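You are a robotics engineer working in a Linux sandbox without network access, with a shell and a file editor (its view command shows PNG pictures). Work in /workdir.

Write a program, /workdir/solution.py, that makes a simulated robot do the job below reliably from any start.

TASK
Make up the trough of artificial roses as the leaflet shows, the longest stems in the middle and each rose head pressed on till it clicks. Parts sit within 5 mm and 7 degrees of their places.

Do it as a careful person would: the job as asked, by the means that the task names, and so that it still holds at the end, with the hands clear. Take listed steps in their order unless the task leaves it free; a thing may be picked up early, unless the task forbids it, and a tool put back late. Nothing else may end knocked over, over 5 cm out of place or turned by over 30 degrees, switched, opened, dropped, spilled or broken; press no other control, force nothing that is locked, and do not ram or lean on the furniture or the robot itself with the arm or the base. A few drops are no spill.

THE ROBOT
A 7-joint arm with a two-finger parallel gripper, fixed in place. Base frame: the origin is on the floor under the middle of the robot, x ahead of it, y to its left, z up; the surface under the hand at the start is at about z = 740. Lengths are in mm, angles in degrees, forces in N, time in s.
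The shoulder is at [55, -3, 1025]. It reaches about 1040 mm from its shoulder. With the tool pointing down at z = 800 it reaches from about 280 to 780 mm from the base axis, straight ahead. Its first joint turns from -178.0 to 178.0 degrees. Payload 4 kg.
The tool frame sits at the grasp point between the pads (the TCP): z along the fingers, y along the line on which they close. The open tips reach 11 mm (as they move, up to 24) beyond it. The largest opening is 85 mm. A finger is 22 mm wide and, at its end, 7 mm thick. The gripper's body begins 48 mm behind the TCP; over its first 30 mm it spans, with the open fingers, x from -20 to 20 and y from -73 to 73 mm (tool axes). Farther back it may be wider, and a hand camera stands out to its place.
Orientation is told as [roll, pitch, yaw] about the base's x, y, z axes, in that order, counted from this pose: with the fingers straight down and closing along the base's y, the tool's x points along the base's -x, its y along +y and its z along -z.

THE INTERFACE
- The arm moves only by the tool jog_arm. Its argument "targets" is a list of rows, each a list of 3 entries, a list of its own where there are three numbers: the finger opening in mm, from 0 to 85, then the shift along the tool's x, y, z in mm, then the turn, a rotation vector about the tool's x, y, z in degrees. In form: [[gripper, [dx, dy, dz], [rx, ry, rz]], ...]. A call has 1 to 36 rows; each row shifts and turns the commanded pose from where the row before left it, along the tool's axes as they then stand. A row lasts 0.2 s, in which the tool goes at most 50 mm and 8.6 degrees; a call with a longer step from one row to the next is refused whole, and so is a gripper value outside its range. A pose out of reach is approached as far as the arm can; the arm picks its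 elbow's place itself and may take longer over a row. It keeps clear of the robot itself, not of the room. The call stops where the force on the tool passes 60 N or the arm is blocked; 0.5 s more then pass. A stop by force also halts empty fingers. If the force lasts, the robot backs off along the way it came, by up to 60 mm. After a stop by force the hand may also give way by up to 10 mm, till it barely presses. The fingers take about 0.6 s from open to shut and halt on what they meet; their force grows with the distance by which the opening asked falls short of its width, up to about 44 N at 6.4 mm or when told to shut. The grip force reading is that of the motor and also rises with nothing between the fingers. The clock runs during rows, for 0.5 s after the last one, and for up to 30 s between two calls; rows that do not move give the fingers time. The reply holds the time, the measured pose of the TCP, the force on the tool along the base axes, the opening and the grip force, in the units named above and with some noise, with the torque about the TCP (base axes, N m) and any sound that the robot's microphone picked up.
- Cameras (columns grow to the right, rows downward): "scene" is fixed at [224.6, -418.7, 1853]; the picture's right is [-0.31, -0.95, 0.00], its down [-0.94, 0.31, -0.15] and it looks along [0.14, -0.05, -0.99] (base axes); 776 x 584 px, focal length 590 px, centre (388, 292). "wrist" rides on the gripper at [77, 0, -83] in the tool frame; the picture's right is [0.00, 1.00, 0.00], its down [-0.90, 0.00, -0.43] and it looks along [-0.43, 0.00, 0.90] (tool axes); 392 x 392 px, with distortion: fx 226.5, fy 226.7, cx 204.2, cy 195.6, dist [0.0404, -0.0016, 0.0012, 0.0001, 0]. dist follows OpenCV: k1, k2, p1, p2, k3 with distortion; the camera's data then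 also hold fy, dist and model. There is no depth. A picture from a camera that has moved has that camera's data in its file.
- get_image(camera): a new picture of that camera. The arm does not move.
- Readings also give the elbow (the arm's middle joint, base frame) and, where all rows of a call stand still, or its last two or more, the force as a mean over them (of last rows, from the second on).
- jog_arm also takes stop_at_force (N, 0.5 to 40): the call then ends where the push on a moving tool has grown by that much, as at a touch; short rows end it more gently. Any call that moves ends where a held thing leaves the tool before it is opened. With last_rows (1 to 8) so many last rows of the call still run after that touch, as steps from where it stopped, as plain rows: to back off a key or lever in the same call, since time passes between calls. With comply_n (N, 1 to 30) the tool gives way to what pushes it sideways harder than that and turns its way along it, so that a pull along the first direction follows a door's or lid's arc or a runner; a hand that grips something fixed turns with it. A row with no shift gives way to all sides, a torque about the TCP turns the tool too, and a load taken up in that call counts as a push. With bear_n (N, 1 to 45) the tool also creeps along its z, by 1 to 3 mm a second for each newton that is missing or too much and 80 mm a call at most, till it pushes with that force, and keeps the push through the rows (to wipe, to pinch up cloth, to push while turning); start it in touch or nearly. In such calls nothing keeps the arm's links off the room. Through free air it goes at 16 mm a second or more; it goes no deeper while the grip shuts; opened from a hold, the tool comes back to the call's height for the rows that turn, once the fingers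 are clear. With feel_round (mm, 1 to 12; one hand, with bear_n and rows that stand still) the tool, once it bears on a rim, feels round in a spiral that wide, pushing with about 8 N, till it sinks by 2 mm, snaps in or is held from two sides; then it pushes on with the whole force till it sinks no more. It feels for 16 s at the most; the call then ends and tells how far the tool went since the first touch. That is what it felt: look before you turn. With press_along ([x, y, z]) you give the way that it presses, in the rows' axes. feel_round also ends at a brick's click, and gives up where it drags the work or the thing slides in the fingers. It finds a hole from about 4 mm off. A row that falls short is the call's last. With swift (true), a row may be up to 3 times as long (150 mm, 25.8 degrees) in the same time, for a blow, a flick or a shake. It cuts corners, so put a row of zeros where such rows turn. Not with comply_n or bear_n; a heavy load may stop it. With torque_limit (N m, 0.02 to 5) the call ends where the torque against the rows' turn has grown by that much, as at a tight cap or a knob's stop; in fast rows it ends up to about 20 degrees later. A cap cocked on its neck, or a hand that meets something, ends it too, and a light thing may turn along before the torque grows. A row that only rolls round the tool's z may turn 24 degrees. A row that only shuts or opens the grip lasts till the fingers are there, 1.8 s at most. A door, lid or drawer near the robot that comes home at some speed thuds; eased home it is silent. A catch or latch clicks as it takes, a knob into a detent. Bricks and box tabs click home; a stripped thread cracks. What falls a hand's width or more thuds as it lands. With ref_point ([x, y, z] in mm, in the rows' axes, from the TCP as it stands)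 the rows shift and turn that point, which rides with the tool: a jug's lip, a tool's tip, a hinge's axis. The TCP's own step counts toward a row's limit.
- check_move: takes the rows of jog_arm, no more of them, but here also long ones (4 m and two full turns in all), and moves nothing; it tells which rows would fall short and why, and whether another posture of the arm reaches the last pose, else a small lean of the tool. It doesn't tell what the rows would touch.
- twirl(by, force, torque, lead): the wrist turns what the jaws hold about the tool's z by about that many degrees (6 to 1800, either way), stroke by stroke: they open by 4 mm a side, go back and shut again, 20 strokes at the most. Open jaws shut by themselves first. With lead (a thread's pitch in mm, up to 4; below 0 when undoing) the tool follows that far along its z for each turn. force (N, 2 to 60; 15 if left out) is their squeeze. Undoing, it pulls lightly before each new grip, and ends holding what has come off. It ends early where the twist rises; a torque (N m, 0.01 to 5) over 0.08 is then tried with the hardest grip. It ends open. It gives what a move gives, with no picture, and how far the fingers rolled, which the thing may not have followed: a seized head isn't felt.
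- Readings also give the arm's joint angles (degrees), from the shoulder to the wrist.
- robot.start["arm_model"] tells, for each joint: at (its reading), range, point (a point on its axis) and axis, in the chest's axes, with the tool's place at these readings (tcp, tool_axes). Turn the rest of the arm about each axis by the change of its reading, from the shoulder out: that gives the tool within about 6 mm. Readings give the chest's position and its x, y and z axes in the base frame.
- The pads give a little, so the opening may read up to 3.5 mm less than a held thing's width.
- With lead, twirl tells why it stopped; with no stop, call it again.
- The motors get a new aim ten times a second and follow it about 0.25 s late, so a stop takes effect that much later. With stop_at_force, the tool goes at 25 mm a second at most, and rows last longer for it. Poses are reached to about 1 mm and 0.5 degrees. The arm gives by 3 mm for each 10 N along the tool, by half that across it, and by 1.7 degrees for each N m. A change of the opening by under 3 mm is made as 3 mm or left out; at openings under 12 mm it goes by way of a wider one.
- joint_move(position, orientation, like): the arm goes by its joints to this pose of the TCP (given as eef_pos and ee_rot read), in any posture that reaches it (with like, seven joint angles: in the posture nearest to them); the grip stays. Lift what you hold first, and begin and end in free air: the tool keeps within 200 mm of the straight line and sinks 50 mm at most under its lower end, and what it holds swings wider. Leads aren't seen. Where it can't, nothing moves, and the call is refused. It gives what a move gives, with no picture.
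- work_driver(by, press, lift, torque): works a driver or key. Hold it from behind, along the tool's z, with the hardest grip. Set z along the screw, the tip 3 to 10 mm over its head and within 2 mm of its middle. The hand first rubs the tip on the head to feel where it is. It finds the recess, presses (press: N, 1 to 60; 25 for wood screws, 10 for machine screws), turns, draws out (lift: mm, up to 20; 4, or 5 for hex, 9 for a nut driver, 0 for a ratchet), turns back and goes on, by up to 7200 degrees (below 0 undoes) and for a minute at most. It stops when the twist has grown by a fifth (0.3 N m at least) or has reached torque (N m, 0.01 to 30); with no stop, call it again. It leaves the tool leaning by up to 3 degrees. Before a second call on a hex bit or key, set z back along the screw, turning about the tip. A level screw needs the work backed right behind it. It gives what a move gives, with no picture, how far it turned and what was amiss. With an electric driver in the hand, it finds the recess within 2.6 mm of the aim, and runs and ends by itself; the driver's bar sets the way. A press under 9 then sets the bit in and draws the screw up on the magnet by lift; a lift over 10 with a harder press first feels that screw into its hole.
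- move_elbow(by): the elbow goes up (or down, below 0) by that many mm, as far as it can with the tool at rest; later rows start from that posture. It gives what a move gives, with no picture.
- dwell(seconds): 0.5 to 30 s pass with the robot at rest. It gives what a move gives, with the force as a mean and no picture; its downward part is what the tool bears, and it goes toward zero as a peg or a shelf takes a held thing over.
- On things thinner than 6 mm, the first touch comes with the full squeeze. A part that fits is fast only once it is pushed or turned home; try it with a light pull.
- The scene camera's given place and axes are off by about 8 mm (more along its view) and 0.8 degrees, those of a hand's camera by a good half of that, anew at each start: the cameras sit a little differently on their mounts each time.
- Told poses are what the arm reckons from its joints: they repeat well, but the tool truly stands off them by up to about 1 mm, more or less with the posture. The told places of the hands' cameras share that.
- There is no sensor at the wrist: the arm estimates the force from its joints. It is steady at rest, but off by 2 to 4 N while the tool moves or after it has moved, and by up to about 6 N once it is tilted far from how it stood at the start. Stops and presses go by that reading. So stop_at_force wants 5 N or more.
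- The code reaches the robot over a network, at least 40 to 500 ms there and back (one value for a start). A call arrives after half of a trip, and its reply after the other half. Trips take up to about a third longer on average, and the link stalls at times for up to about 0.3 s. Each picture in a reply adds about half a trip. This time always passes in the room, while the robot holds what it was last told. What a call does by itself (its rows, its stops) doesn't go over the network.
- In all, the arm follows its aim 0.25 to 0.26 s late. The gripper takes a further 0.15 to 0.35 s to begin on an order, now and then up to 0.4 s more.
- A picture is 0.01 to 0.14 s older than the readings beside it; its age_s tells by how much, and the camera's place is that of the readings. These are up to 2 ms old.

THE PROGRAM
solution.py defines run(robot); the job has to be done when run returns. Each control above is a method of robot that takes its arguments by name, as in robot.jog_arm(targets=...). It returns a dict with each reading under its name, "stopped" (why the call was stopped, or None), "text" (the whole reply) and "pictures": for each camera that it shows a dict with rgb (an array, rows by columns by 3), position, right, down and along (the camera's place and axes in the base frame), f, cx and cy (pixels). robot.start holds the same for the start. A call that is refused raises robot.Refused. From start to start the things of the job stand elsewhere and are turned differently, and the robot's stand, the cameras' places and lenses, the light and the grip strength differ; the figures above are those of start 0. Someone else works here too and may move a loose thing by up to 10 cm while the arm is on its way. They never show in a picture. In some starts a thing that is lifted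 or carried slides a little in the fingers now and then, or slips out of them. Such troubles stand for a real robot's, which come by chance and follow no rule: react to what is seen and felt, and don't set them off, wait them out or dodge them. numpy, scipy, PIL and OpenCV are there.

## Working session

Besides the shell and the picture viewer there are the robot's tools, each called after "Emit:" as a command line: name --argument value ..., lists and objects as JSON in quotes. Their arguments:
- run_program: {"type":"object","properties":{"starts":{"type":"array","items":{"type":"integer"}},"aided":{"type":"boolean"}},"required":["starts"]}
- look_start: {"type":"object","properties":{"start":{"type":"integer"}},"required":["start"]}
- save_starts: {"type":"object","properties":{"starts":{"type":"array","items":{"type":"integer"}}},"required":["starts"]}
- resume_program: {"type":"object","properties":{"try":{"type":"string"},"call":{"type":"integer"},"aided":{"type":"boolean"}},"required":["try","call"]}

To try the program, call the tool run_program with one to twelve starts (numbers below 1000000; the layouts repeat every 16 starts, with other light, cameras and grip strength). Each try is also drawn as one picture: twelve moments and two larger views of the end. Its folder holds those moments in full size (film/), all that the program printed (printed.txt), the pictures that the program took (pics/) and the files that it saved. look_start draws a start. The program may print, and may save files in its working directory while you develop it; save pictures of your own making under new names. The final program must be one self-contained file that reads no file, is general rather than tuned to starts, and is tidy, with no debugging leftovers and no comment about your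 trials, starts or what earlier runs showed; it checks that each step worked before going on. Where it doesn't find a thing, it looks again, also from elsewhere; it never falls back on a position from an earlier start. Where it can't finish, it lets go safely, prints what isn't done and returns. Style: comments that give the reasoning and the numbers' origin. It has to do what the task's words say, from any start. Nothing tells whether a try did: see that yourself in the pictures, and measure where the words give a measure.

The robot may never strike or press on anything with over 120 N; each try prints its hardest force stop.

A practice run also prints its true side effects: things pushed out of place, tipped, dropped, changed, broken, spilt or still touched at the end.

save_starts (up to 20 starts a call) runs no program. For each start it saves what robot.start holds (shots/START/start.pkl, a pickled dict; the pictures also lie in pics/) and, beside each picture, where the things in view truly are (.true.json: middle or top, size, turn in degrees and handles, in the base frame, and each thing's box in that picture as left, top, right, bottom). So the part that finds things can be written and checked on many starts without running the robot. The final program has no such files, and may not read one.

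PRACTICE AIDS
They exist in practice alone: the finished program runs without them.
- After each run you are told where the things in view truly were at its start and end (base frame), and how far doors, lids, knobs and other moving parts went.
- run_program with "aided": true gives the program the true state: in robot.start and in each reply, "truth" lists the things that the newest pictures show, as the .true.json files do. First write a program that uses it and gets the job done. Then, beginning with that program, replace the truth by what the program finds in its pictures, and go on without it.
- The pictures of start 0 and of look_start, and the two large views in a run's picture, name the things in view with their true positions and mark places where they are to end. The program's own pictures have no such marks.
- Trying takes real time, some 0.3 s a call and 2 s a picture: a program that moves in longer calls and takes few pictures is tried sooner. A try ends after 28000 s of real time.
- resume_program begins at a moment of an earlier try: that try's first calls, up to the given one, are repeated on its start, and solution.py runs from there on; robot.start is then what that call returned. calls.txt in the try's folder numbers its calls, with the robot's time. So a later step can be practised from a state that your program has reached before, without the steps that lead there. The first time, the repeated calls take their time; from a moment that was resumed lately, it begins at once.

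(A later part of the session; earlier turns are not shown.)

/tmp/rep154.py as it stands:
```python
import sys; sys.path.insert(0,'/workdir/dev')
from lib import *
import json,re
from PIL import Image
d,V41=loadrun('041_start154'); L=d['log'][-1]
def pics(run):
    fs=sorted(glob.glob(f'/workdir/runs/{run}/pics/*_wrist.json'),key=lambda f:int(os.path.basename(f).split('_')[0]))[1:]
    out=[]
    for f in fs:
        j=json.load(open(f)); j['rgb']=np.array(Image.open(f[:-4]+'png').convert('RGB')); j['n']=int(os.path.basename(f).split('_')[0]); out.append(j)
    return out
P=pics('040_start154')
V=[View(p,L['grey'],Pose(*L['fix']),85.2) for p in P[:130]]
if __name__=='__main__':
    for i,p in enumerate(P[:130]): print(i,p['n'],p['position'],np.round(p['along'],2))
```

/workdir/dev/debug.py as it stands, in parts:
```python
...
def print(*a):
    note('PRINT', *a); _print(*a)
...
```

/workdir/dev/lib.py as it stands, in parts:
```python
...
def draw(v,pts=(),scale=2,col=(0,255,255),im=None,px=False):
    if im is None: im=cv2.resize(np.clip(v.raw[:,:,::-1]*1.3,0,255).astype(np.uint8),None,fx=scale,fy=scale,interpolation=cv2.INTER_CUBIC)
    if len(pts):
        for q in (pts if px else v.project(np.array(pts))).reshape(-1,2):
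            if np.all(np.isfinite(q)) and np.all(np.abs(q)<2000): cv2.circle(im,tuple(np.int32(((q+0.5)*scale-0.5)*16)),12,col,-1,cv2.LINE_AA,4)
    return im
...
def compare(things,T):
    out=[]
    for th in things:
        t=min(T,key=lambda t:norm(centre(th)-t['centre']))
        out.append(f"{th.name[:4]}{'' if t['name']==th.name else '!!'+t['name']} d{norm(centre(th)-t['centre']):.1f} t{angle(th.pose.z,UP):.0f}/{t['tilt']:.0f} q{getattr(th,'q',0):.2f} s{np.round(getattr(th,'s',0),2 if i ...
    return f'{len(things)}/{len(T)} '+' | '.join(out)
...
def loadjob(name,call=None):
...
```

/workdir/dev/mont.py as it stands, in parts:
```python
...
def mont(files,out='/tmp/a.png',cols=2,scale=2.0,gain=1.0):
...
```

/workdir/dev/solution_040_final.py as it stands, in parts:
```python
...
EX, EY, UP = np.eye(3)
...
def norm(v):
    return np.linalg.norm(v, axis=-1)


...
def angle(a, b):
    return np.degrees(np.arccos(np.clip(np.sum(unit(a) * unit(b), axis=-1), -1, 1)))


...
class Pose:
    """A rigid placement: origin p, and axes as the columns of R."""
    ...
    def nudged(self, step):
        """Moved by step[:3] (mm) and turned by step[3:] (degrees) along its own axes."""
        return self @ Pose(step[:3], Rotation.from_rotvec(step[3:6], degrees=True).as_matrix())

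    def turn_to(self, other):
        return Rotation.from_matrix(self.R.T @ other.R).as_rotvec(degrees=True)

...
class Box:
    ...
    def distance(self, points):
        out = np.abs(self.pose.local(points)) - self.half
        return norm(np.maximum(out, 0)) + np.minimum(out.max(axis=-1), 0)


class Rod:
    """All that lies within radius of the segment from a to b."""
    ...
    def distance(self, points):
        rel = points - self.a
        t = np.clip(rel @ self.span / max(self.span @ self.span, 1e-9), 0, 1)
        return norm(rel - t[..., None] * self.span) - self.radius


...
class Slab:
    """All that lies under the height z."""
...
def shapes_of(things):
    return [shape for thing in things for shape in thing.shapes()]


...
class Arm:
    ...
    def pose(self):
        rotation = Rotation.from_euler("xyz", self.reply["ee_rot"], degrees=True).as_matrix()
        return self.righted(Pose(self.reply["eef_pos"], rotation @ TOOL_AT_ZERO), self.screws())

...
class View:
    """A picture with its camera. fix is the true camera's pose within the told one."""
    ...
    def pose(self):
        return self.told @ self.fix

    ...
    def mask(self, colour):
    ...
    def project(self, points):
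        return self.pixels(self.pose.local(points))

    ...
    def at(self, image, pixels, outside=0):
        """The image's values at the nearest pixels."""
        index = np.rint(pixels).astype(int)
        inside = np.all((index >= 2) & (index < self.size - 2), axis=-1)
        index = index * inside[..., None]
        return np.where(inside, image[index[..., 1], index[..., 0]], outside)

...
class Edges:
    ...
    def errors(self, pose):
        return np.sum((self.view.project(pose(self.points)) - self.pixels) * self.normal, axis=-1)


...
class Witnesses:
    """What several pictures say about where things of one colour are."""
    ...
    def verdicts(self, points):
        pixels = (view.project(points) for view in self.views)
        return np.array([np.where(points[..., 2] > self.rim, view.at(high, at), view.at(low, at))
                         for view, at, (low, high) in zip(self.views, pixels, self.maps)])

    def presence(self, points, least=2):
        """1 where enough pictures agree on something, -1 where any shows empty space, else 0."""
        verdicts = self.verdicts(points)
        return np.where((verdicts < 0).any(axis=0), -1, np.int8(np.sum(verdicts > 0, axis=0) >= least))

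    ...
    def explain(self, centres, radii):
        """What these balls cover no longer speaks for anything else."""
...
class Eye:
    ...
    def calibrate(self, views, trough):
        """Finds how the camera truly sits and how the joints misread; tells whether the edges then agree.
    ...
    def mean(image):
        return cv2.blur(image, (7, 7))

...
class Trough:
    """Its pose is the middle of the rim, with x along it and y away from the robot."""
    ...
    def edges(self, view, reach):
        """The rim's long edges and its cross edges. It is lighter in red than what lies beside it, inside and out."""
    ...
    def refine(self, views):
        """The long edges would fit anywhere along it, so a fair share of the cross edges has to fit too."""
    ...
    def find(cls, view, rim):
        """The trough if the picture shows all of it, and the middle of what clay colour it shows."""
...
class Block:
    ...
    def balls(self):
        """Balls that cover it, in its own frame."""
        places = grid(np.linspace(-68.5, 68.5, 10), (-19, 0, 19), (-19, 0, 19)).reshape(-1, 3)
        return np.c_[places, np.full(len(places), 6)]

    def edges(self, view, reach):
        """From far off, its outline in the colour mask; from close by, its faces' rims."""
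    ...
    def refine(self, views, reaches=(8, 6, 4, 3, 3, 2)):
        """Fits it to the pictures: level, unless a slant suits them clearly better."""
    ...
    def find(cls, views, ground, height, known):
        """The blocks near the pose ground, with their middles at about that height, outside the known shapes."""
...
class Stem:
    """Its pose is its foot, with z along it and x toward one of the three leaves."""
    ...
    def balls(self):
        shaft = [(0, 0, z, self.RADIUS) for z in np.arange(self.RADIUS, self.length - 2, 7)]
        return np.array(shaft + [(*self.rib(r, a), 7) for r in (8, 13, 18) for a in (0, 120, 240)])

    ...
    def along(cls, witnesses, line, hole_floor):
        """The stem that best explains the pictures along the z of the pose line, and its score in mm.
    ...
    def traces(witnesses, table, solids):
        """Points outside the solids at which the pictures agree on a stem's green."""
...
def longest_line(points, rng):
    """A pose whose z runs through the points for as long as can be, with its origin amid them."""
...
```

```bash
cd /workdir && cat > /tmp/rep154b.py <<'E'
from rep154 import *
d,_,job=loadjob('041_start154',92); sc=job.scene
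T=[t for t in d['start']['truth'] if 'stem' in t['name']]
blocks=[b for b in sc.loose if isinstance(b,Block)]
solids=shapes_of([sc.trough]+blocks)
rng=np.random.default_rng(0)
for ov,cl in (((4,7),range(13,23)),((64,67),range(70,80)),((90,93),range(96,106)),((113,116),range(119,123))):
    cl=list(cl)
    for n in (4,6,8,10):
        if n>len(cl): break
        vs=[V[i] for i in list(ov)+cl[:n]]
        found,tr=Stem.find(vs,sc.table,sc.hole_floor,solids,[],rng)
        print(ov,n,compare(found,T),len(tr))
    W=Witnesses([V[i] for i in list(ov)+cl],'stem',sc.table+55)
    for s in [s for s in sc.loose if isinstance(s,Stem)]:
        pts=s.pose(np.arange(30,s.length-2,3.0)[:,None]*UP); v=W.verdicts(pts)
        print('   ',s.name,s.pose.p.round(),'pos',(v>0).mean(1).round(1),'neg',(v<0).mean(1).round(1))
E
cd /tmp && python3 rep154b.py
```

```text
(4, 7) 4 6/6 long d3.6 t102/101 q0.00 s0 | long d2.8 t2/2 q0.00 s0 | medi d3.4 t2/2 q0.00 s0 | medi d3.4 t2/2 q0.00 s0 | shor d3.5 t1/0 q0.00 s0 | shor d3.7 t1/0 q0.00 s0 6
(4, 7) 6 4/6 long d3.4 t102/101 q0.00 s0 | long d2.7 t2/2 q0.00 s0 | medi d3.4 t2/2 q0.00 s0 | shor d3.6 t1/0 q0.00 s0 5302
(4, 7) 8 4/6 long d3.5 t102/101 q0.00 s0 | long d2.6 t2/2 q0.00 s0 | medi d3.3 t2/2 q0.00 s0 | shor d3.5 t0/0 q0.00 s0 4873
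(4, 7) 10 4/6 long d3.6 t102/101 q0.00 s0 | long d2.6 t2/2 q0.00 s0 | medi d3.3 t2/2 q0.00 s0 | shor d3.5 t1/0 q0.00 s0 6552
    long stem [549. 134. 780.] pos [1.  1.  1.  1.  1.  1.  1.  1.  0.6 1.  1.  1. ] neg [0. 0. 0. 0. 0. 0. 0. 0. 0. 0. 0. 0.]
    medium stem [430. 194. 754.] pos [1. 1. 1. 1. 1. 1. 1. 1. 1. 1. 1. 1.] neg [0. 0. 0. 0. 0. 0. 0. 0. 0. 0. 0. 0.]
    long stem [430. 119. 754.] pos [0.6 1.  1.  1.  1.  1.  1.  1.  1.  0.9 1.  1. ] neg [0. 0. 0. 0. 0. 0. 0. 0. 0. 0. 0. 0.]
    medium stem [511. 193. 754.] pos [1.  1.  1.  1.  1.  1.  0.9 0.8 1.  1.  1.  1. ] neg [0.  0.  0.  0.  0.  0.  0.1 0.1 0.  0.  0.  0. ]
    short stem [350. 194. 753.] pos [0.  1.  1.  1.  1.  1.  0.9 0.7 1.  1.  1.  1. ] neg [0.  0.  0.  0.  0.  0.  0.1 0.3 0.  0.  0.  0. ]
    short stem [350. 120. 754.] pos [1.  1.  1.  0.9 1.  1.  1.  1.  1.  1.  1.  1. ] neg [0. 0. 0. 0. 0. 0. 0. 0. 0. 0. 0. 0.]
(64, 67) 4 6/6 long d3.2 t102/101 q0.00 s0 | long d2.7 t2/2 q0.00 s0 | medi d3.7 t1/2 q0.00 s0 | medi d3.6 t2/2 q0.00 s0 | shor d3.3 t0/0 q0.00 s0 | shor d3.4 t1/0 q0.00 s0 0
(64, 67) 6 6/6 medi!!long stem d13.9 t102/101 q0.00 s0 | medi d3.6 t2/2 q0.00 s0 | long d2.7 t2/2 q0.00 s0 | medi d3.7 t2/2 q0.00 s0 | shor d3.5 t1/0 q0.00 s0 | shor d3.5 t0/0 q0.00 s0 135
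(64, 67) 8 6/6 medi d3.3 t2/2 q0.00 s0 | long d3.4 t102/101 q0.00 s0 | long d2.6 t2/2 q0.00 s0 | medi d3.5 t2/2 q0.00 s0 | shor d3.5 t0/0 q0.00 s0 | shor d3.2 t0/0 q0.00 s0 77
(64, 67) 10 6/6 medi!!long stem d13.6 t102/101 q0.00 s0 | medi d3.5 t2/2 q0.00 s0 | medi d3.3 t2/2 q0.00 s0 | long d2.6 t2/2 q0.00 s0 | shor d3.2 t0/0 q0.00 s0 | shor d3.4 t0/0 q0.00 s0 131
    long stem [549. 134. 780.] pos [1.  1.  1.  1.  1.  1.  1.  0.9 1.  1.  1.  0.8] neg [0.  0.  0.  0.  0.  0.  0.  0.1 0.  0.  0.  0.2]
    medium stem [430. 194. 754.] pos [0.5 1.  1.  1.  1.  1.  1.  1.  1.  1.  0.6 0.9] neg [0. 0. 0. 0. 0. 0. 0. 0. 0. 0. 0. 0.]
    long stem [430. 119. 754.] pos [0.5 1.  0.8 1.  1.  1.  1.  1.  1.  1.  0.6 1. ] neg [0. 0. 0. 0. 0. 0. 0. 0. 0. 0. 0. 0.]
    medium stem [511. 193. 754.] pos [1.  1.  1.  1.  1.  1.  0.9 1.  1.  1.  0.4 0.8] neg [0.  0.  0.  0.  0.  0.  0.  0.  0.  0.  0.1 0.2]
    short stem [350. 194. 753.] pos [0.1 1.  1.  1.  1.  1.  1.  1.  1.  1.  0.8 1. ] neg [0. 0. 0. 0. 0. 0. 0. 0. 0. 0. 0. 0.]
    short stem [350. 120. 754.] pos [1.  1.  1.  1.  1.  0.9 1.  1.  1.  1.  1.  1. ] neg [0.  0.  0.  0.  0.  0.1 0.  0.  0.  0.  0.  0. ]
(90, 93) 4 5/6 long d2.9 t102/101 q0.00 s0 | long d3.0 t1/2 q0.00 s0 | medi d3.5 t2/2 q0.00 s0 | medi d3.5 t1/2 q0.00 s0 | shor d3.5 t0/0 q0.00 s0 2695
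(90, 93) 6 6/6 long d3.2 t102/101 q0.00 s0 | medi d3.2 t2/2 q0.00 s0 | long d2.7 t2/2 q0.00 s0 | medi d3.3 t2/2 q0.00 s0 | shor d3.0 t0/0 q0.00 s0 | shor d3.4 t0/0 q0.00 s0 7
(90, 93) 8 6/6 long d3.0 t102/101 q0.00 s0 | long d2.7 t2/2 q0.00 s0 | medi d3.2 t2/2 q0.00 s0 | medi d3.3 t2/2 q0.00 s0 | shor d3.1 t0/0 q0.00 s0 | shor d3.5 t0/0 q0.00 s0 36
(90, 93) 10 6/6 long d3.1 t102/101 q0.00 s0 | medi d3.3 t2/2 q0.00 s0 | long d2.7 t2/2 q0.00 s0 | medi d3.3 t2/2 q0.00 s0 | shor d3.1 t0/0 q0.00 s0 | shor d3.5 t0/0 q0.00 s0 40
    long stem [549. 134. 780.] pos [1.  1.  1.  1.  1.  1.  1.  1.  0.5 0.1 0.4 1. ] neg [0. 0. 0. 0. 0. 0. 0. 0. 0. 0. 0. 0.]
    medium stem [430. 194. 754.] pos [1. 1. 1. 1. 1. 1. 1. 1. 1. 1. 1. 1.] neg [0. 0. 0. 0. 0. 0. 0. 0. 0. 0. 0. 0.]
    long stem [430. 119. 754.] pos [1.  1.  1.  0.7 1.  1.  1.  1.  1.  1.  1.  1. ] neg [0. 0. 0. 0. 0. 0. 0. 0. 0. 0. 0. 0.]
    medium stem [511. 193. 754.] pos [0.5 1.  1.  1.  1.  1.  1.  1.  1.  1.  1.  1. ] neg [0. 0. 0. 0. 0. 0. 0. 0. 0. 0. 0. 0.]
    short stem [350. 194. 753.] pos [0.9 1.  1.  1.  1.  1.  1.  1.  1.  1.  1.  1. ] neg [0.1 0.  0.  0.  0.  0.  0.  0.  0.  0.  0.  0. ]
    short stem [350. 120. 754.] pos [1.  1.  1.  1.  1.  0.7 1.  1.  0.9 1.  1.  1. ] neg [0.  0.  0.  0.  0.  0.1 0.  0.  0.  0.  0.  0. ]
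(113, 116) 4 6/6 long d3.4 t102/101 q0.00 s0 | long d2.7 t2/2 q0.00 s0 | medi d3.7 t1/2 q0.00 s0 | medi d3.5 t2/2 q0.00 s0 | shor d3.4 t0/0 q0.00 s0 | shor d3.1 t1/0 q0.00 s0 0
    long stem [549. 134. 780.] pos [1. 1. 1. 1. 1. 1.] neg [0. 0. 0. 0. 0. 0.]
    medium stem [430. 194. 754.] pos [0.8 1.  1.  1.  1.  1. ] neg [0. 0. 0. 0. 0. 0.]
    long stem [430. 119. 754.] pos [0.5 1.  1.  0.5 1.  1. ] neg [0. 0. 0. 0. 0. 0.]
    medium stem [511. 193. 754.] pos [1. 1. 1. 1. 1. 1.] neg [0. 0. 0. 0. 0. 0.]
    short stem [350. 194. 753.] pos [0.1 1.  1.  1.  1.  1. ] neg [0. 0. 0. 0. 0. 0.]
    short stem [350. 120. 754.] pos [1. 1. 1. 1. 1. 1.] neg [0. 0. 0. 0. 0. 0.]
```

```bash
cd /workdir && sed -n '/def screws/,/def [a-qs-z]/p' dev/parts/20_arm.py | head -60; sed -n '/def work/,/^def run/p' dev/parts/60_job.py; sed -n '/def follow/,/def travel/p' dev/parts/20_arm.py | head -120
```

```text
    def screws(self):
        """For each joint as it stands: the shift and turn, in the base frame, that one more degree gives the hand."""
        return np.array([np.r_[np.radians(np.cross(moved(point), moved.R @ axis)), moved.R @ axis]
                         for moved, point, axis
                         in zip(self.chain(self.reply["joint angles"]), self.joints, self.model["axis"])])

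    def righted(self, told, screws):
        """The true pose of the tool or its camera."""
        return Pose().nudged(self.zeros @ screws) @ told

    # ---- kinematics, for arrays of places p and tool directions z
    def _links(self, p, z):
        """Elbow, wrist, the shoulder's distance to it, and the axes of the elbow and wrist joints."""
        wrist = p - self.hand * z
        reach = norm(wrist - self.shoulder)
        out = unit(wrist - self.shoulder)
        hinge = unit(np.cross(UP, out))
        along = np.clip((reach ** 2 + self.upper ** 2 - self.fore ** 2) / (2 * reach), 0, self.upper)
        elbow = (self.shoulder + along[..., None] * out
                 + np.sqrt(self.upper ** 2 - along ** 2)[..., None] * np.cross(out, hinge))
        return elbow, wrist, reach, hinge, unit(np.cross(wrist - elbow, z))

    def roll(self, p, R):
        """The last joint's angle."""
        pitch = self._links(p, R[..., 2])[4]
        return np.degrees(np.arctan2(np.sum(pitch * R[..., 0], -1), -np.sum(pitch * R[..., 1], -1)))

    def with_roll(self, p, z, roll):
    def work(self):
        """Gives up after six setbacks in a row that no further part in its place has made good."""
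        scene, setbacks, fewest = self.scene, 0, len(self.steps())
        while self.steps() and setbacks < 6:
            try:
                if not scene.known:
                    scene.survey()
                step, place, _ = self.steps()[0]
                step(place)
                if len(self.steps()) < fewest:
                    setbacks, fewest = 0, len(self.steps())
                if not self.steps():
                    scene.review()
            except Setback as setback:
                print(f"Setback: {setback}.")
                setbacks, scene.known = setbacks + 1, False
                self.hand.put_back()
        if not scene.known:
            with contextlib.suppress(Setback):
                scene.withdraw()
        left = [name for _, _, name in self.steps()]
        print(f"Not done: {', '.join(left)}." if left else "The trough is made up.")


def run(robot):
    def follow(self, poses, **options):
        """Runs one row for each pose; gives the reason if the call was stopped."""
        for at in range(0, len(poses), 36):
            rows, last = [], self.aim
            for pose in poses[at:at + 36]:
                rows.append([self.opening, last.local(pose.p).tolist(), last.turn_to(pose).tolist()])
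                last = pose
            self._take(self.robot.jog_arm(targets=rows, **options))
            self.aim = last
            if self.reply["stopped"] or "out of reach" in self.reply["text"]:
                self.aim = self.pose
                return self.reply["stopped"] or "fell short"
        return None

    def line(self, goal, step=25.0, **options):
        """Moves straight to goal by rows of at most step mm."""
        return self.follow(self.aim.steps_to(goal, step, 6), **options)

    def travel(self, goal, shapes, must=True):
```

```bash
cd /workdir && cat > /tmp/rep154c.py <<'E'
from rep154 import *
d,V41,job=loadjob('041_start154',92); sc=job.scene
T=[t for t in d['start']['truth'] if 'stem' in t['name']]
blocks=[b for b in sc.loose if isinstance(b,Block)]
solids=shapes_of([sc.trough]+blocks)
# calibrate on the 040 pictures, with the joint axes of the matching 041 pictures
eye=job.eye; eye.fix=Pose(); arm=job.arm; arm.zeros=np.zeros(7)
U=[View(p,None,Pose(),85.2) for p in P[:13]]
for u,w in zip(U,V41): u.screws=w.screws
tr,_=Trough.find(U[0],795); eye.last=U[-1]
print(eye.calibrate(U,tr), eye.fix.p, Pose().turn_to(eye.fix), arm.zeros.round(3), tr.pose.p)
print('041',L['fix'][0],Pose().turn_to(Pose(*L['fix'])), L['zeros'].round(3), sc.trough.pose.p)
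for fix,name in ((eye.fix,'040'),(Pose(*L['fix']),'041')):
  V=[View(p,eye.grey,fix,85.2) for p in P[:130]]
  for ov,cl in (((4,7),range(13,23)),((64,67),range(70,80)),((90,93),range(96,106)),((113,116),range(119,123))):
    for n in (4,10):
      vs=[V[i] for i in list(ov)+list(cl)[:n]]
      W=Witnesses(vs,'stem',sc.table+55); out=[]
      for s in [s for s in sc.loose if isinstance(s,Stem)]:
        t=copy.copy(s); t.screens=solids+[Slab(t.pose.p[2]+24)]*int(t.pose.z[2]>0.9)
        q=t.refine(vs,(5,4,3)); q=t.refine(vs,(3,2))
        out.append(f'{q:.2f}')
        if n==10 and s.length==125:
            out.append(str([ (round(np.count_nonzero(np.abs(e.errors(t.pose))<0.7)/max(e.expected,1),1),e.expected) for v in vs for e in t.edges(v,2)]))
      print(name,ov,n,*out)
E
cd /tmp && python3 rep154c.py
```

```text
True [-2.26992015  3.13977289  1.72278786] [-0.06383899  0.3926025  -0.12244762] [-0.     0.009 -0.002  0.014 -0.004  0.026  0.004] [ 537.48089299 -100.56830326  795.54068761]
041 [-2.34146859  3.12172148  1.72002046] [-0.07484732  0.42793503 -0.12930665] [-0.     0.019 -0.013  0.021  0.002  0.027  0.001] [ 537.31248328 -100.53853795  795.55219444]
040 (4, 7) 4 0.95 0.83 0.93 0.84 0.74 0.77
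040 (4, 7) 10 0.95 0.85 0.89 0.85 0.76 [(np.float64(0.0), np.int64(1)), (np.float64(0.8), np.int64(22)), (np.float64(0.5), np.int64(27)), (np.float64(0.7), np.int64(25)), (np.float64(0.9), np.int64(10)), (np.float64(1.0), np.int64(23)), (np.float64(0.8), np.int64(26)), (np.float64(0.8), np.int64(27)), (np.float64(1.0), np.int64(16)), (np.float64(0.7), np.int64(19)), (np.float64(0.8), np.int64(26)), (np.float64(0.7), np.int64(26))] 0.79 [(np.float64(0.7), np.int64(27)), (np.float64(0.3), np.int64(12)), (np.float64(0.8), np.int64(24)), (np.float64(0.9), np.int64(27)), (np.float64(0.9), np.int64(14)), (np.float64(0.7), np.int64(17)), (np.float64(1.0), np.int64(23)), (np.float64(0.8), np.int64(23)), (np.float64(0.7), np.int64(16)), (np.float64(0.8), np.int64(22)), (np.float64(0.9), np.int64(24)), (np.float64(0.7), np.int64(24))]
040 (64, 67) 4 0.96 0.91 0.77 0.93 0.82 0.80
040 (64, 67) 10 0.91 0.85 0.79 0.84 0.82 [(np.float64(0.8), np.int64(5)), (np.float64(1.0), np.int64(3)), (np.float64(0.7), np.int64(15)), (np.float64(0.8), np.int64(26)), (np.float64(1.0), np.int64(23)), (np.float64(0.7), np.int64(27)), (np.float64(0.9), np.int64(27)), (np.float64(0.9), np.int64(22)), (np.float64(1.0), np.int64(24)), (np.float64(1.0), np.int64(24)), (np.float64(0.5), np.int64(17)), (np.float64(0.8), np.int64(20))] 0.83 [(np.float64(0.7), np.int64(27)), (np.float64(0.9), np.int64(8)), (np.float64(1.0), np.int64(22)), (np.float64(0.8), np.int64(23)), (np.float64(0.8), np.int64(12)), (np.float64(0.8), np.int64(27)), (np.float64(1.0), np.int64(15)), (np.float64(0.9), np.int64(21)), (np.float64(1.0), np.int64(22)), (np.float64(1.0), np.int64(23)), (np.float64(0.6), np.int64(24)), (np.float64(0.7), np.int64(22))]
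040 (90, 93) 4 0.94 0.87 0.87 0.85 0.83 0.75
040 (90, 93) 10 0.93 0.86 0.86 0.75 0.87 [(np.float64(0.9), np.int64(27)), (np.float64(0.9), np.int64(22)), (np.float64(0.8), np.int64(26)), (np.float64(0.7), np.int64(15)), (np.float64(0.9), np.int64(12)), (np.float64(0.8), np.int64(21)), (np.float64(1.0), np.int64(24)), (np.float64(1.0), np.int64(24)), (np.float64(0.8), np.int64(21)), (np.float64(1.0), np.int64(24)), (np.float64(0.8), np.int64(27)), (np.float64(1.0), np.int64(20))] 0.83 [(np.float64(0.8), np.int64(27)), (np.float64(0.7), np.int64(13)), (np.float64(0.6), np.int64(21)), (np.float64(0.8), np.int64(22)), (np.float64(1.0), np.int64(12)), (np.float64(0.7), np.int64(26)), (np.float64(1.0), np.int64(23)), (np.float64(1.0), np.int64(24)), (np.float64(1.0), np.int64(11)), (np.float64(1.0), np.int64(23)), (np.float64(0.7), np.int64(27)), (np.float64(0.9), np.int64(26))]
040 (113, 116) 4 0.96 0.86 0.85 0.83 0.87 0.70
040 (113, 116) 10 0.96 0.86 0.85 0.83 0.87 [(np.float64(1.0), np.int64(5)), (np.float64(0.7), np.int64(23)), (np.float64(0.8), np.int64(27)), (np.float64(1.0), np.int64(16)), (np.float64(0.9), np.int64(14)), (np.float64(1.0), np.int64(20))] 0.70 [(np.float64(0.6), np.int64(27)), (np.float64(0.9), np.int64(13)), (np.float64(0.9), np.int64(21)), (np.float64(1.0), np.int64(20)), (np.float64(0.5), np.int64(11)), (np.float64(0.4), np.int64(20))]
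041 (4, 7) 4 0.95 0.84 0.93 0.85 0.75 0.78
041 (4, 7) 10 0.95 0.85 0.89 0.85 0.77 [(np.float64(1.0), np.int64(1)), (np.float64(0.8), np.int64(22)), (np.float64(0.4), np.int64(27)), (np.float64(0.7), np.int64(25)), (np.float64(0.9), np.int64(10)), (np.float64(1.0), np.int64(23)), (np.float64(0.9), np.int64(27)), (np.float64(0.7), np.int64(27)), (np.float64(1.0), np.int64(16)), (np.float64(0.7), np.int64(19)), (np.float64(0.8), np.int64(26)), (np.float64(0.7), np.int64(26))] 0.80 [(np.float64(0.7), np.int64(27)), (np.float64(0.3), np.int64(12)), (np.float64(0.9), np.int64(24)), (np.float64(0.9), np.int64(27)), (np.float64(0.9), np.int64(14)), (np.float64(0.8), np.int64(17)), (np.float64(1.0), np.int64(23)), (np.float64(0.9), np.int64(23)), (np.float64(0.8), np.int64(16)), (np.float64(0.7), np.int64(22)), (np.float64(0.9), np.int64(24)), (np.float64(0.7), np.int64(25))]
041 (64, 67) 4 0.96 0.90 0.78 0.93 0.82 0.83
041 (64, 67) 10 0.91 0.83 0.83 0.85 0.81 [(np.float64(0.6), np.int64(5)), (np.float64(1.0), np.int64(3)), (np.float64(0.7), np.int64(15)), (np.float64(0.8), np.int64(26)), (np.float64(1.0), np.int64(23)), (np.float64(0.7), np.int64(27)), (np.float64(0.9), np.int64(27)), (np.float64(0.9), np.int64(22)), (np.float64(1.0), np.int64(24)), (np.float64(1.0), np.int64(24)), (np.float64(0.4), np.int64(17)), (np.float64(0.8), np.int64(19))] 0.84 [(np.float64(0.7), np.int64(27)), (np.float64(0.9), np.int64(8)), (np.float64(1.0), np.int64(22)), (np.float64(0.9), np.int64(23)), (np.float64(0.8), np.int64(12)), (np.float64(0.8), np.int64(27)), (np.float64(1.0), np.int64(15)), (np.float64(0.9), np.int64(21)), (np.float64(1.0), np.int64(22)), (np.float64(1.0), np.int64(22)), (np.float64(0.6), np.int64(24)), (np.float64(0.8), np.int64(22))]
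041 (90, 93) 4 0.92 0.85 0.87 0.84 0.84 0.76
041 (90, 93) 10 0.92 0.87 0.87 0.74 0.88 [(np.float64(0.9), np.int64(27)), (np.float64(0.9), np.int64(22)), (np.float64(0.8), np.int64(26)), (np.float64(0.7), np.int64(15)), (np.float64(0.9), np.int64(12)), (np.float64(0.8), np.int64(21)), (np.float64(1.0), np.int64(24)), (np.float64(1.0), np.int64(24)), (np.float64(0.8), np.int64(21)), (np.float64(1.0), np.int64(24)), (np.float64(0.8), np.int64(27)), (np.float64(0.9), np.int64(19))] 0.85 [(np.float64(0.8), np.int64(27)), (np.float64(0.8), np.int64(13)), (np.float64(0.6), np.int64(21)), (np.float64(0.8), np.int64(22)), (np.float64(1.0), np.int64(12)), (np.float64(0.7), np.int64(25)), (np.float64(1.0), np.int64(22)), (np.float64(1.0), np.int64(24)), (np.float64(1.0), np.int64(11)), (np.float64(1.0), np.int64(23)), (np.float64(0.8), np.int64(27)), (np.float64(0.9), np.int64(26))]
041 (113, 116) 4 0.96 0.87 0.85 0.83 0.88 0.75
041 (113, 116) 10 0.96 0.87 0.85 0.83 0.88 [(np.float64(1.0), np.int64(5)), (np.float64(0.7), np.int64(24)), (np.float64(0.8), np.int64(28)), (np.float64(1.0), np.int64(16)), (np.float64(0.9), np.int64(14)), (np.float64(1.0), np.int64(20))] 0.75 [(np.float64(0.7), np.int64(27)), (np.float64(0.9), np.int64(13)), (np.float64(0.9), np.int64(21)), (np.float64(1.0), np.int64(20)), (np.float64(0.3), np.int64(11)), (np.float64(0.4), np.int64(20))]
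```

```bash
cd /workdir && cat > /tmp/rep154d.py <<'E'
from rep154 import *
d,V41,job=loadjob('041_start154',92); sc=job.scene
T=[t for t in d['start']['truth'] if 'stem' in t['name']]
blocks=[b for b in sc.loose if isinstance(b,Block)]
solids=shapes_of([sc.trough]+blocks)
def find(views, table, hole_floor, solids, known, rng, cls=Stem):
        witnesses = Witnesses(views, "stem", table + 55)
        points = cls.traces(witnesses, table, solids)
        stems, misses = list(known), 0
        while misses < 8:
            for stem in stems:
                witnesses.explain(stem.pose(stem.balls()[:, :3]), 1.3 * stem.balls()[:, 3])
            points = points[witnesses.presence(points, 3) > 0]
            if len(points) < 20:
                break
            line = first = longest_line(points, rng)
            log=[]
            for reaches in ((5, 4, 3), (4, 3), (3, 2)):
                stem, score = cls.along(witnesses, line, hole_floor)
                stem.screens = solids + shapes_of(stems) + [Slab(stem.pose.p[2] + 24)] * int(stem.pose.z[2] > 0.9)
                agreed = stem.refine(views, reaches)
                line = stem.pose.nudged((0, 0, stem.length / 2, 0, 0, 0))
                log.append(f'{stem.length} s{score:.0f} q{agreed:.2f} t{angle(stem.pose.z,UP):.0f}')
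            ok=score > 0.4 * stem.length and agreed > 0.66
            print('  ',len(points),'line',first.p.round(),round(angle(first.z,UP)),log,stem.pose.p.round(),'OK' if ok else '')
            if ok:
                stems.append(stem)
            else:
                misses += 1
                points = points[Rod(first((0, 0, -90)), first((0, 0, 90)), 3).distance(points) > 0]
        return stems[len(known):], points
rng=np.random.default_rng(0)
for ov,cl in (((4,7),range(13,19)),((4,7),range(13,23)),((90,93),range(96,100))):
    vs=[V[i] for i in list(ov)+list(cl)]
    found,tr=find(vs,sc.table,sc.hole_floor,solids,[],rng)
    print(ov,compare(found,T),len(tr))
ims=[draw(V[i],scale=1) for i in list(range(13,23))+[4,7]]
mont(ims,cols=4,scale=1.2)
E
cd /tmp && python3 rep154d.py
```

```text
   27239 line [602. 155. 768.] 78 ['185 s162 q0.94 t102', '185 s160 q0.94 t102', '185 s160 q0.94 t102'] [550. 134. 779.] OK
   20666 line [428. 122. 861.] 179 ['185 s143 q0.85 t2', '185 s140 q0.84 t2', '185 s140 q0.87 t2'] [431. 119. 753.] OK
   12793 line [427. 197. 854.] 179 ['155 s102 q0.81 t2', '155 s104 q0.81 t2', '155 s104 q0.84 t2'] [431. 194. 754.] OK
   9586 line [350. 121. 830.] 3 ['125 s59 q0.83 t1', '125 s72 q0.81 t1', '125 s73 q0.78 t1'] [350. 120. 753.] OK
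   6009 line [508. 197. 856.] 178 ['155 s44 q0.81 t2', '155 s49 q0.81 t2', '155 s49 q0.84 t2'] [511. 195. 754.] 
   5660 line [508. 197. 858.] 178 ['155 s51 q0.82 t2', '155 s49 q0.81 t2', '155 s50 q0.84 t2'] [511. 195. 754.] 
   5609 line [508. 199. 840.] 3 ['155 s48 q0.81 t2', '155 s45 q0.82 t2', '155 s49 q0.84 t2'] [511. 195. 754.] 
   5468 line [508. 197. 844.] 2 ['155 s54 q0.82 t2', '155 s50 q0.81 t2', '155 s50 q0.84 t2'] [511. 195. 754.] 
   5461 line [508. 196. 852.] 3 ['155 s41 q0.82 t2', '155 s51 q0.81 t2', '155 s51 q0.84 t2'] [511. 195. 754.] 
   5388 line [508. 195. 850.] 3 ['155 s42 q0.82 t2', '155 s49 q0.81 t2', '155 s49 q0.84 t2'] [511. 195. 754.] 
   5373 line [508. 199. 844.] 4 ['155 s38 q0.79 t2', '155 s45 q0.82 t2', '155 s49 q0.84 t2'] [511. 195. 754.] 
   5323 line [508. 197. 851.] 2 ['155 s52 q0.82 t2', '155 s50 q0.81 t2', '155 s51 q0.84 t2'] [511. 195. 754.] 
(4, 7) 4/6 long d3.5 t102/101 q0.00 s0 | long d2.7 t2/2 q0.00 s0 | medi d3.4 t2/2 q0.00 s0 | shor d3.6 t1/0 q0.00 s0 5323
   47870 line [583. 148. 774.] 97 ['125 s80 q0.97 t102', '185 s162 q0.95 t102', '185 s158 q0.95 t102'] [550. 134. 779.] OK
   41903 line [429. 121. 848.] 178 ['185 s138 q0.86 t2', '185 s140 q0.86 t2', '185 s140 q0.88 t2'] [431. 119. 754.] OK
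   26526 line [427. 196. 846.] 179 ['155 s109 q0.83 t2', '155 s107 q0.83 t2', '155 s107 q0.85 t2'] [431. 194. 754.] OK
   12401 line [351. 120. 828.] 179 ['125 s85 q0.82 t0', '125 s80 q0.81 t0', '125 s80 q0.80 t1'] [350. 120. 753.] OK
   7328 line [508. 198. 838.] 178 ['155 s51 q0.81 t2', '155 s55 q0.81 t2', '155 s56 q0.83 t2'] [511. 195. 754.] 
   6922 line [509. 195. 839.] 3 ['155 s49 q0.81 t2', '155 s55 q0.82 t2', '155 s55 q0.83 t2'] [511. 195. 754.] 
   6768 line [508. 197. 842.] 1 ['155 s63 q0.82 t2', '155 s55 q0.82 t2', '155 s55 q0.83 t2'] [511. 195. 754.] 
   6755 line [508. 196. 848.] 3 ['155 s54 q0.82 t2', '155 s55 q0.81 t2', '155 s55 q0.83 t2'] [511. 195. 754.] 
   6746 line [507. 200. 832.] 175 ['155 s55 q0.80 t2', '155 s50 q0.81 t2', '155 s55 q0.83 t2'] [511. 195. 754.] 
   6623 line [509. 195. 846.] 4 ['155 s50 q0.82 t2', '155 s55 q0.82 t2', '155 s56 q0.83 t2'] [511. 195. 754.] 
   6568 line [508. 194. 848.] 175 ['155 s55 q0.81 t2', '155 s51 q0.82 t2', '155 s56 q0.83 t2'] [511. 195. 754.] 
   6528 line [509. 197. 839.] 178 ['155 s60 q0.82 t2', '155 s56 q0.81 t2', '155 s56 q0.83 t2'] [511. 195. 754.] 
(4, 7) 4/6 long d3.6 t102/101 q0.00 s0 | long d2.6 t2/2 q0.00 s0 | medi d3.3 t2/2 q0.00 s0 | shor d3.5 t1/0 q0.00 s0 6513
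   31129 line [651. 175. 757.] 102 ['185 s173 q0.92 t102', '185 s175 q0.92 t102', '185 s175 q0.92 t102'] [550. 134. 780.] OK
   23571 line [428. 121. 881.] 178 ['185 s146 q0.85 t1', '185 s151 q0.85 t1', '185 s152 q0.85 t1'] [430. 120. 753.] OK
   15272 line [428. 197. 850.] 1 ['155 s121 q0.83 t1', '155 s112 q0.83 t1', '155 s112 q0.85 t1'] [430. 195. 754.] OK
   11011 line [508. 197. 850.] 2 ['155 s117 q0.80 t2', '155 s113 q0.80 t2', '155 s113 q0.86 t2'] [511. 195. 754.] OK
   6659 line [351. 195. 840.] 2 ['125 s53 q0.85 t1', '125 s48 q0.85 t1', '125 s48 q0.86 t1'] [350. 196. 753.] 
   6337 line [347. 125. 824.] 169 ['125 s55 q0.73 t0', '125 s58 q0.76 t0', '125 s53 q0.77 t0'] [351. 120. 754.] OK
   2716 line [351. 195. 838.] 179 ['125 s54 q0.86 t1', '125 s48 q0.86 t1', '125 s48 q0.87 t1'] [350. 196. 753.] 
   2699 line [351. 195. 836.] 179 ['125 s54 q0.87 t1', '125 s50 q0.86 t1', '125 s49 q0.87 t1'] [350. 196. 753.] 
   2699 line [351. 195. 836.] 179 ['125 s52 q0.85 t1', '125 s49 q0.85 t1', '125 s49 q0.86 t1'] [350. 196. 753.] 
   2699 line [351. 195. 836.] 179 ['125 s50 q0.85 t1', '125 s49 q0.86 t1', '125 s48 q0.86 t1'] [350. 196. 753.] 
   2699 line [351. 195. 834.] 1 ['125 s52 q0.84 t1', '125 s49 q0.85 t1', '125 s50 q0.87 t1'] [350. 196. 753.] OK
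(90, 93) 6/6 long d2.9 t102/101 q0.00 s0 | long d3.1 t1/2 q0.00 s0 | medi d3.5 t1/2 q0.00 s0 | medi d3.5 t2/2 q0.00 s0 | shor d3.5 t0/0 q0.00 s0 | shor d3.3 t1/0 q0.00 s0 1
```

View /tmp/a.png

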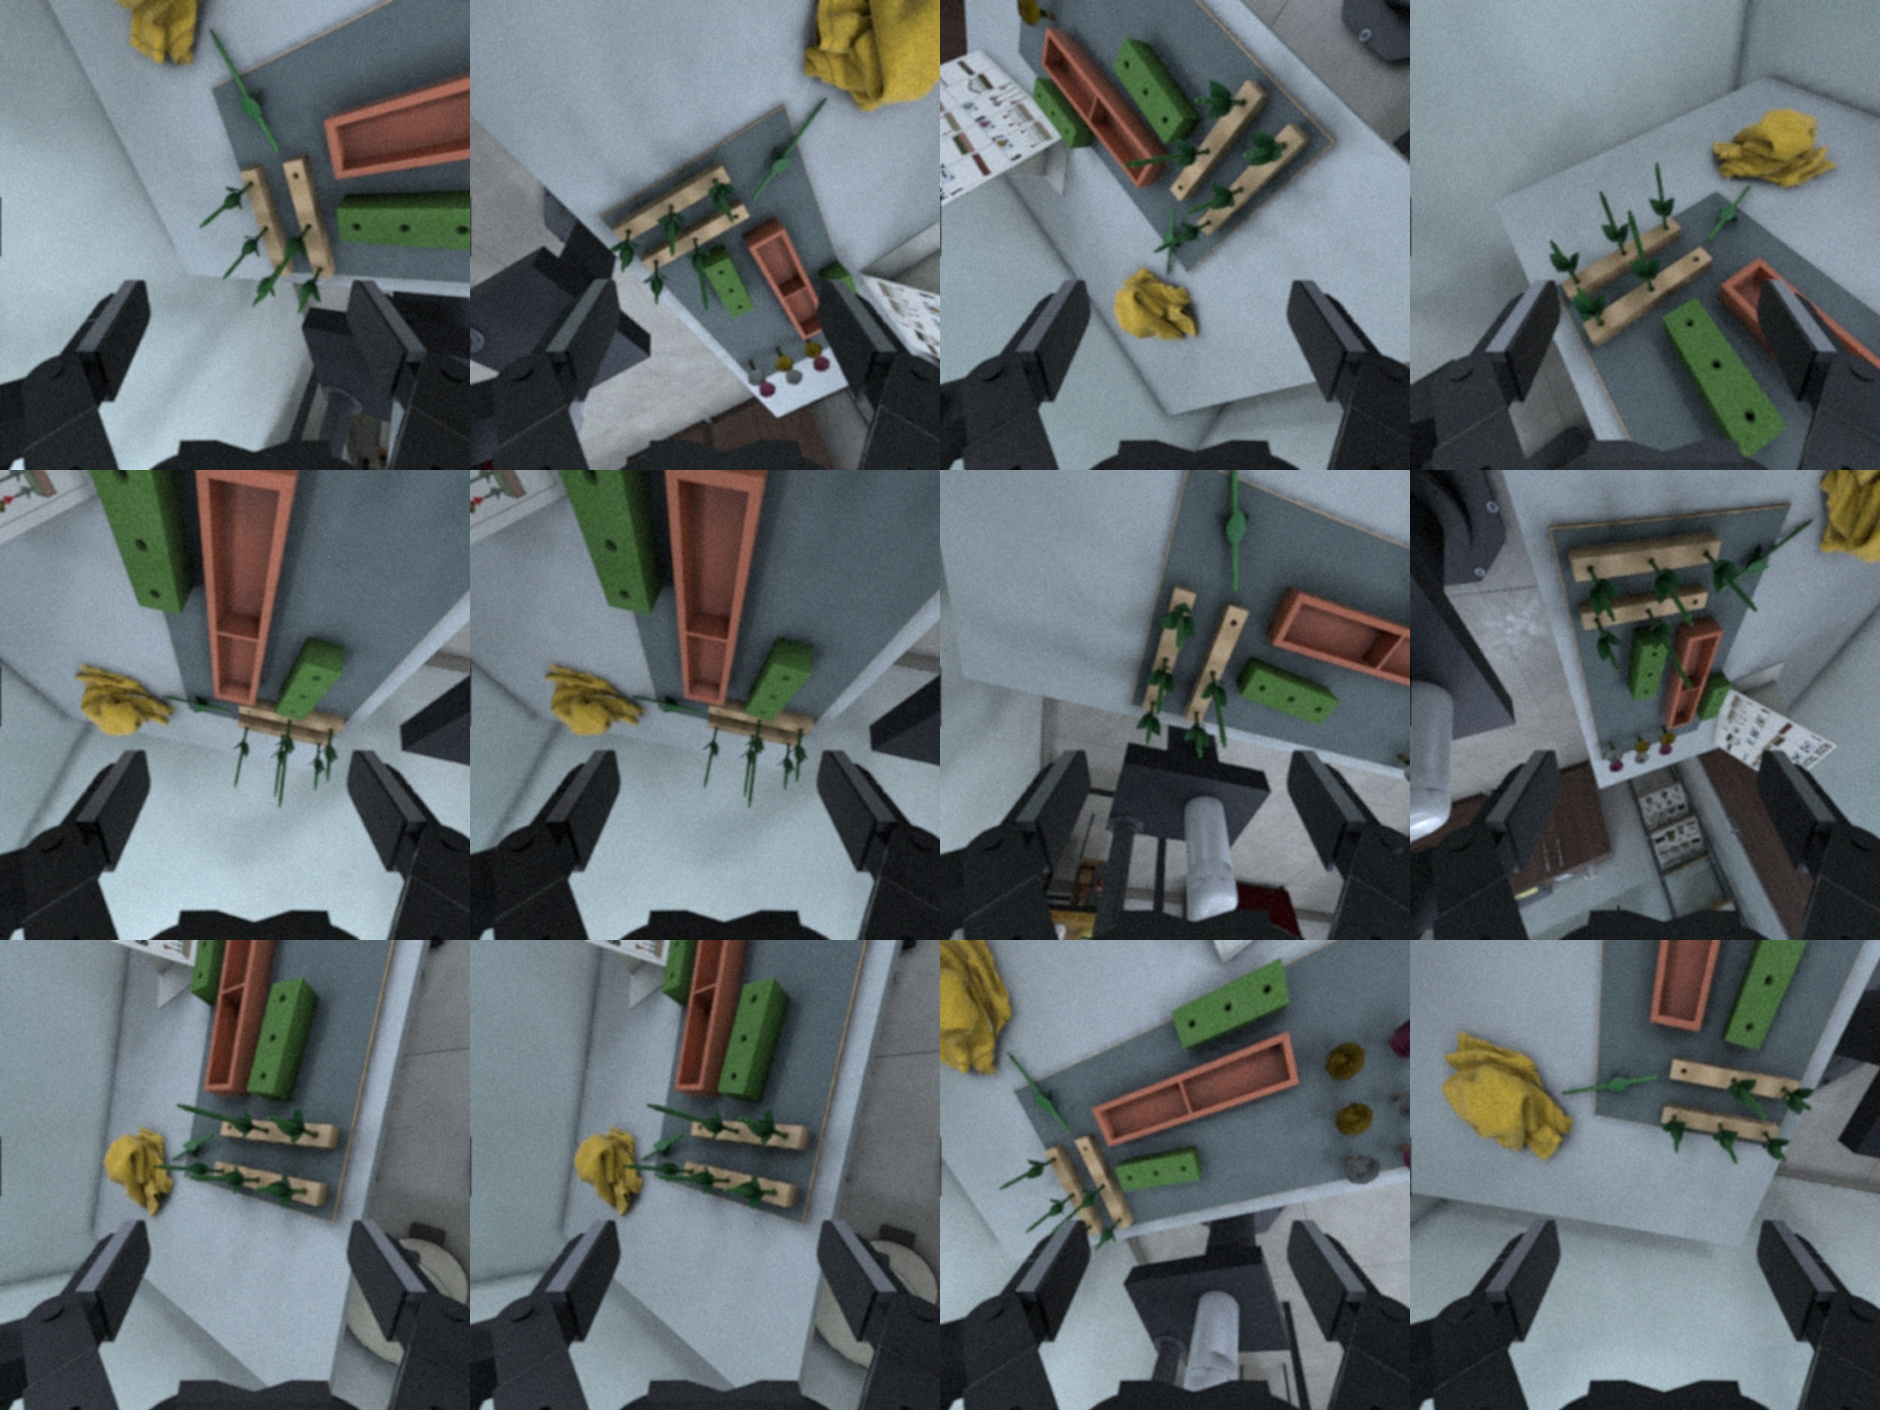

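```bash
cd /workdir && cat > /tmp/rep154e.py <<'E'
from rep154 import *
d,V41,job=loadjob('041_start154',92); sc=job.scene
ims=[]
for i in (13,14,17,19,20,21):
    v=V[i]; c=v.project(np.array([430,160,830.]))
    x,y=np.clip(np.int32(c),90,392-90)
    raw=np.clip(v.raw[y-90:y+90,x-90:x+90,::-1]*1.5,0,255).astype(np.uint8)
    m=np.zeros(v.raw.shape,np.uint8); m[v.mask('any')]=(90,90,90); m[v.mask('green')]=(0,120,120); m[v.mask('stem')]=(0,255,0)
    ims+= [raw,m[y-90:y+90,x-90:x+90]]
mont(ims,cols=4,scale=2.4)
for i in (13,17,20):
    v=V[i]
    for s in [s for s in sc.loose if isinstance(s,Stem)][1:4]:
        pts=s.pose(np.arange(90,s.length-2,8.0)[:,None]*UP); px=v.project(pts)
        print(i,s.name,round(norm(pts[0]-v.pose.p)),v.at(v.greenness,px).round(3),v.at(v.rgb.mean(2),px).round(2))
E
cd /tmp && python3 rep154e.py
```

```text
13 medium stem 411 [0.167 0.129 0.107 0.112 0.139 0.13  0.129 0.13 ] [0.31 0.41 0.48 0.44 0.46 0.48 0.43 0.53]
13 long stem 372 [0.159 0.162 0.152 0.153 0.171 0.168 0.173 0.163 0.196 0.226 0.221 0.178] [0.27 0.26 0.3  0.33 0.36 0.36 0.37 0.43 0.34 0.34 0.35 0.5 ]
13 medium stem 381 [0.189 0.156 0.135 0.141 0.147 0.165 0.148 0.152] [0.27 0.33 0.43 0.42 0.44 0.4  0.39 0.46]
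17 medium stem 579 [0.083 0.073 0.09  0.101 0.103 0.102 0.098 0.072] [0.49 0.53 0.55 0.54 0.58 0.58 0.62 0.72]
17 long stem 509 [0.093 0.105 0.133 0.108 0.098 0.102 0.102 0.096 0.104 0.123 0.116 0.09 ] [0.4  0.54 0.43 0.51 0.52 0.52 0.49 0.48 0.52 0.52 0.51 0.66]
17 medium stem 575 [0.068 0.067 0.06  0.076 0.096 0.09  0.106 0.076] [0.51 0.53 0.57 0.59 0.6  0.63 0.6  0.68]
20 medium stem 348 [0.14  0.13  0.128 0.125 0.137 0.141 0.154 0.151] [0.2  0.21 0.25 0.3  0.31 0.25 0.23 0.29]
20 long stem 393 [0.14  0.157 0.172 0.151 0.131 0.126 0.121 0.118 0.103 0.087 0.1   0.098] [0.19 0.24 0.24 0.22 0.24 0.22 0.23 0.23 0.27 0.27 0.26 0.27]
20 medium stem 386 [0.147 0.144 0.13  0.143 0.127 0.139 0.145 0.114] [0.2  0.2  0.22 0.22 0.27 0.27 0.26 0.41]
```

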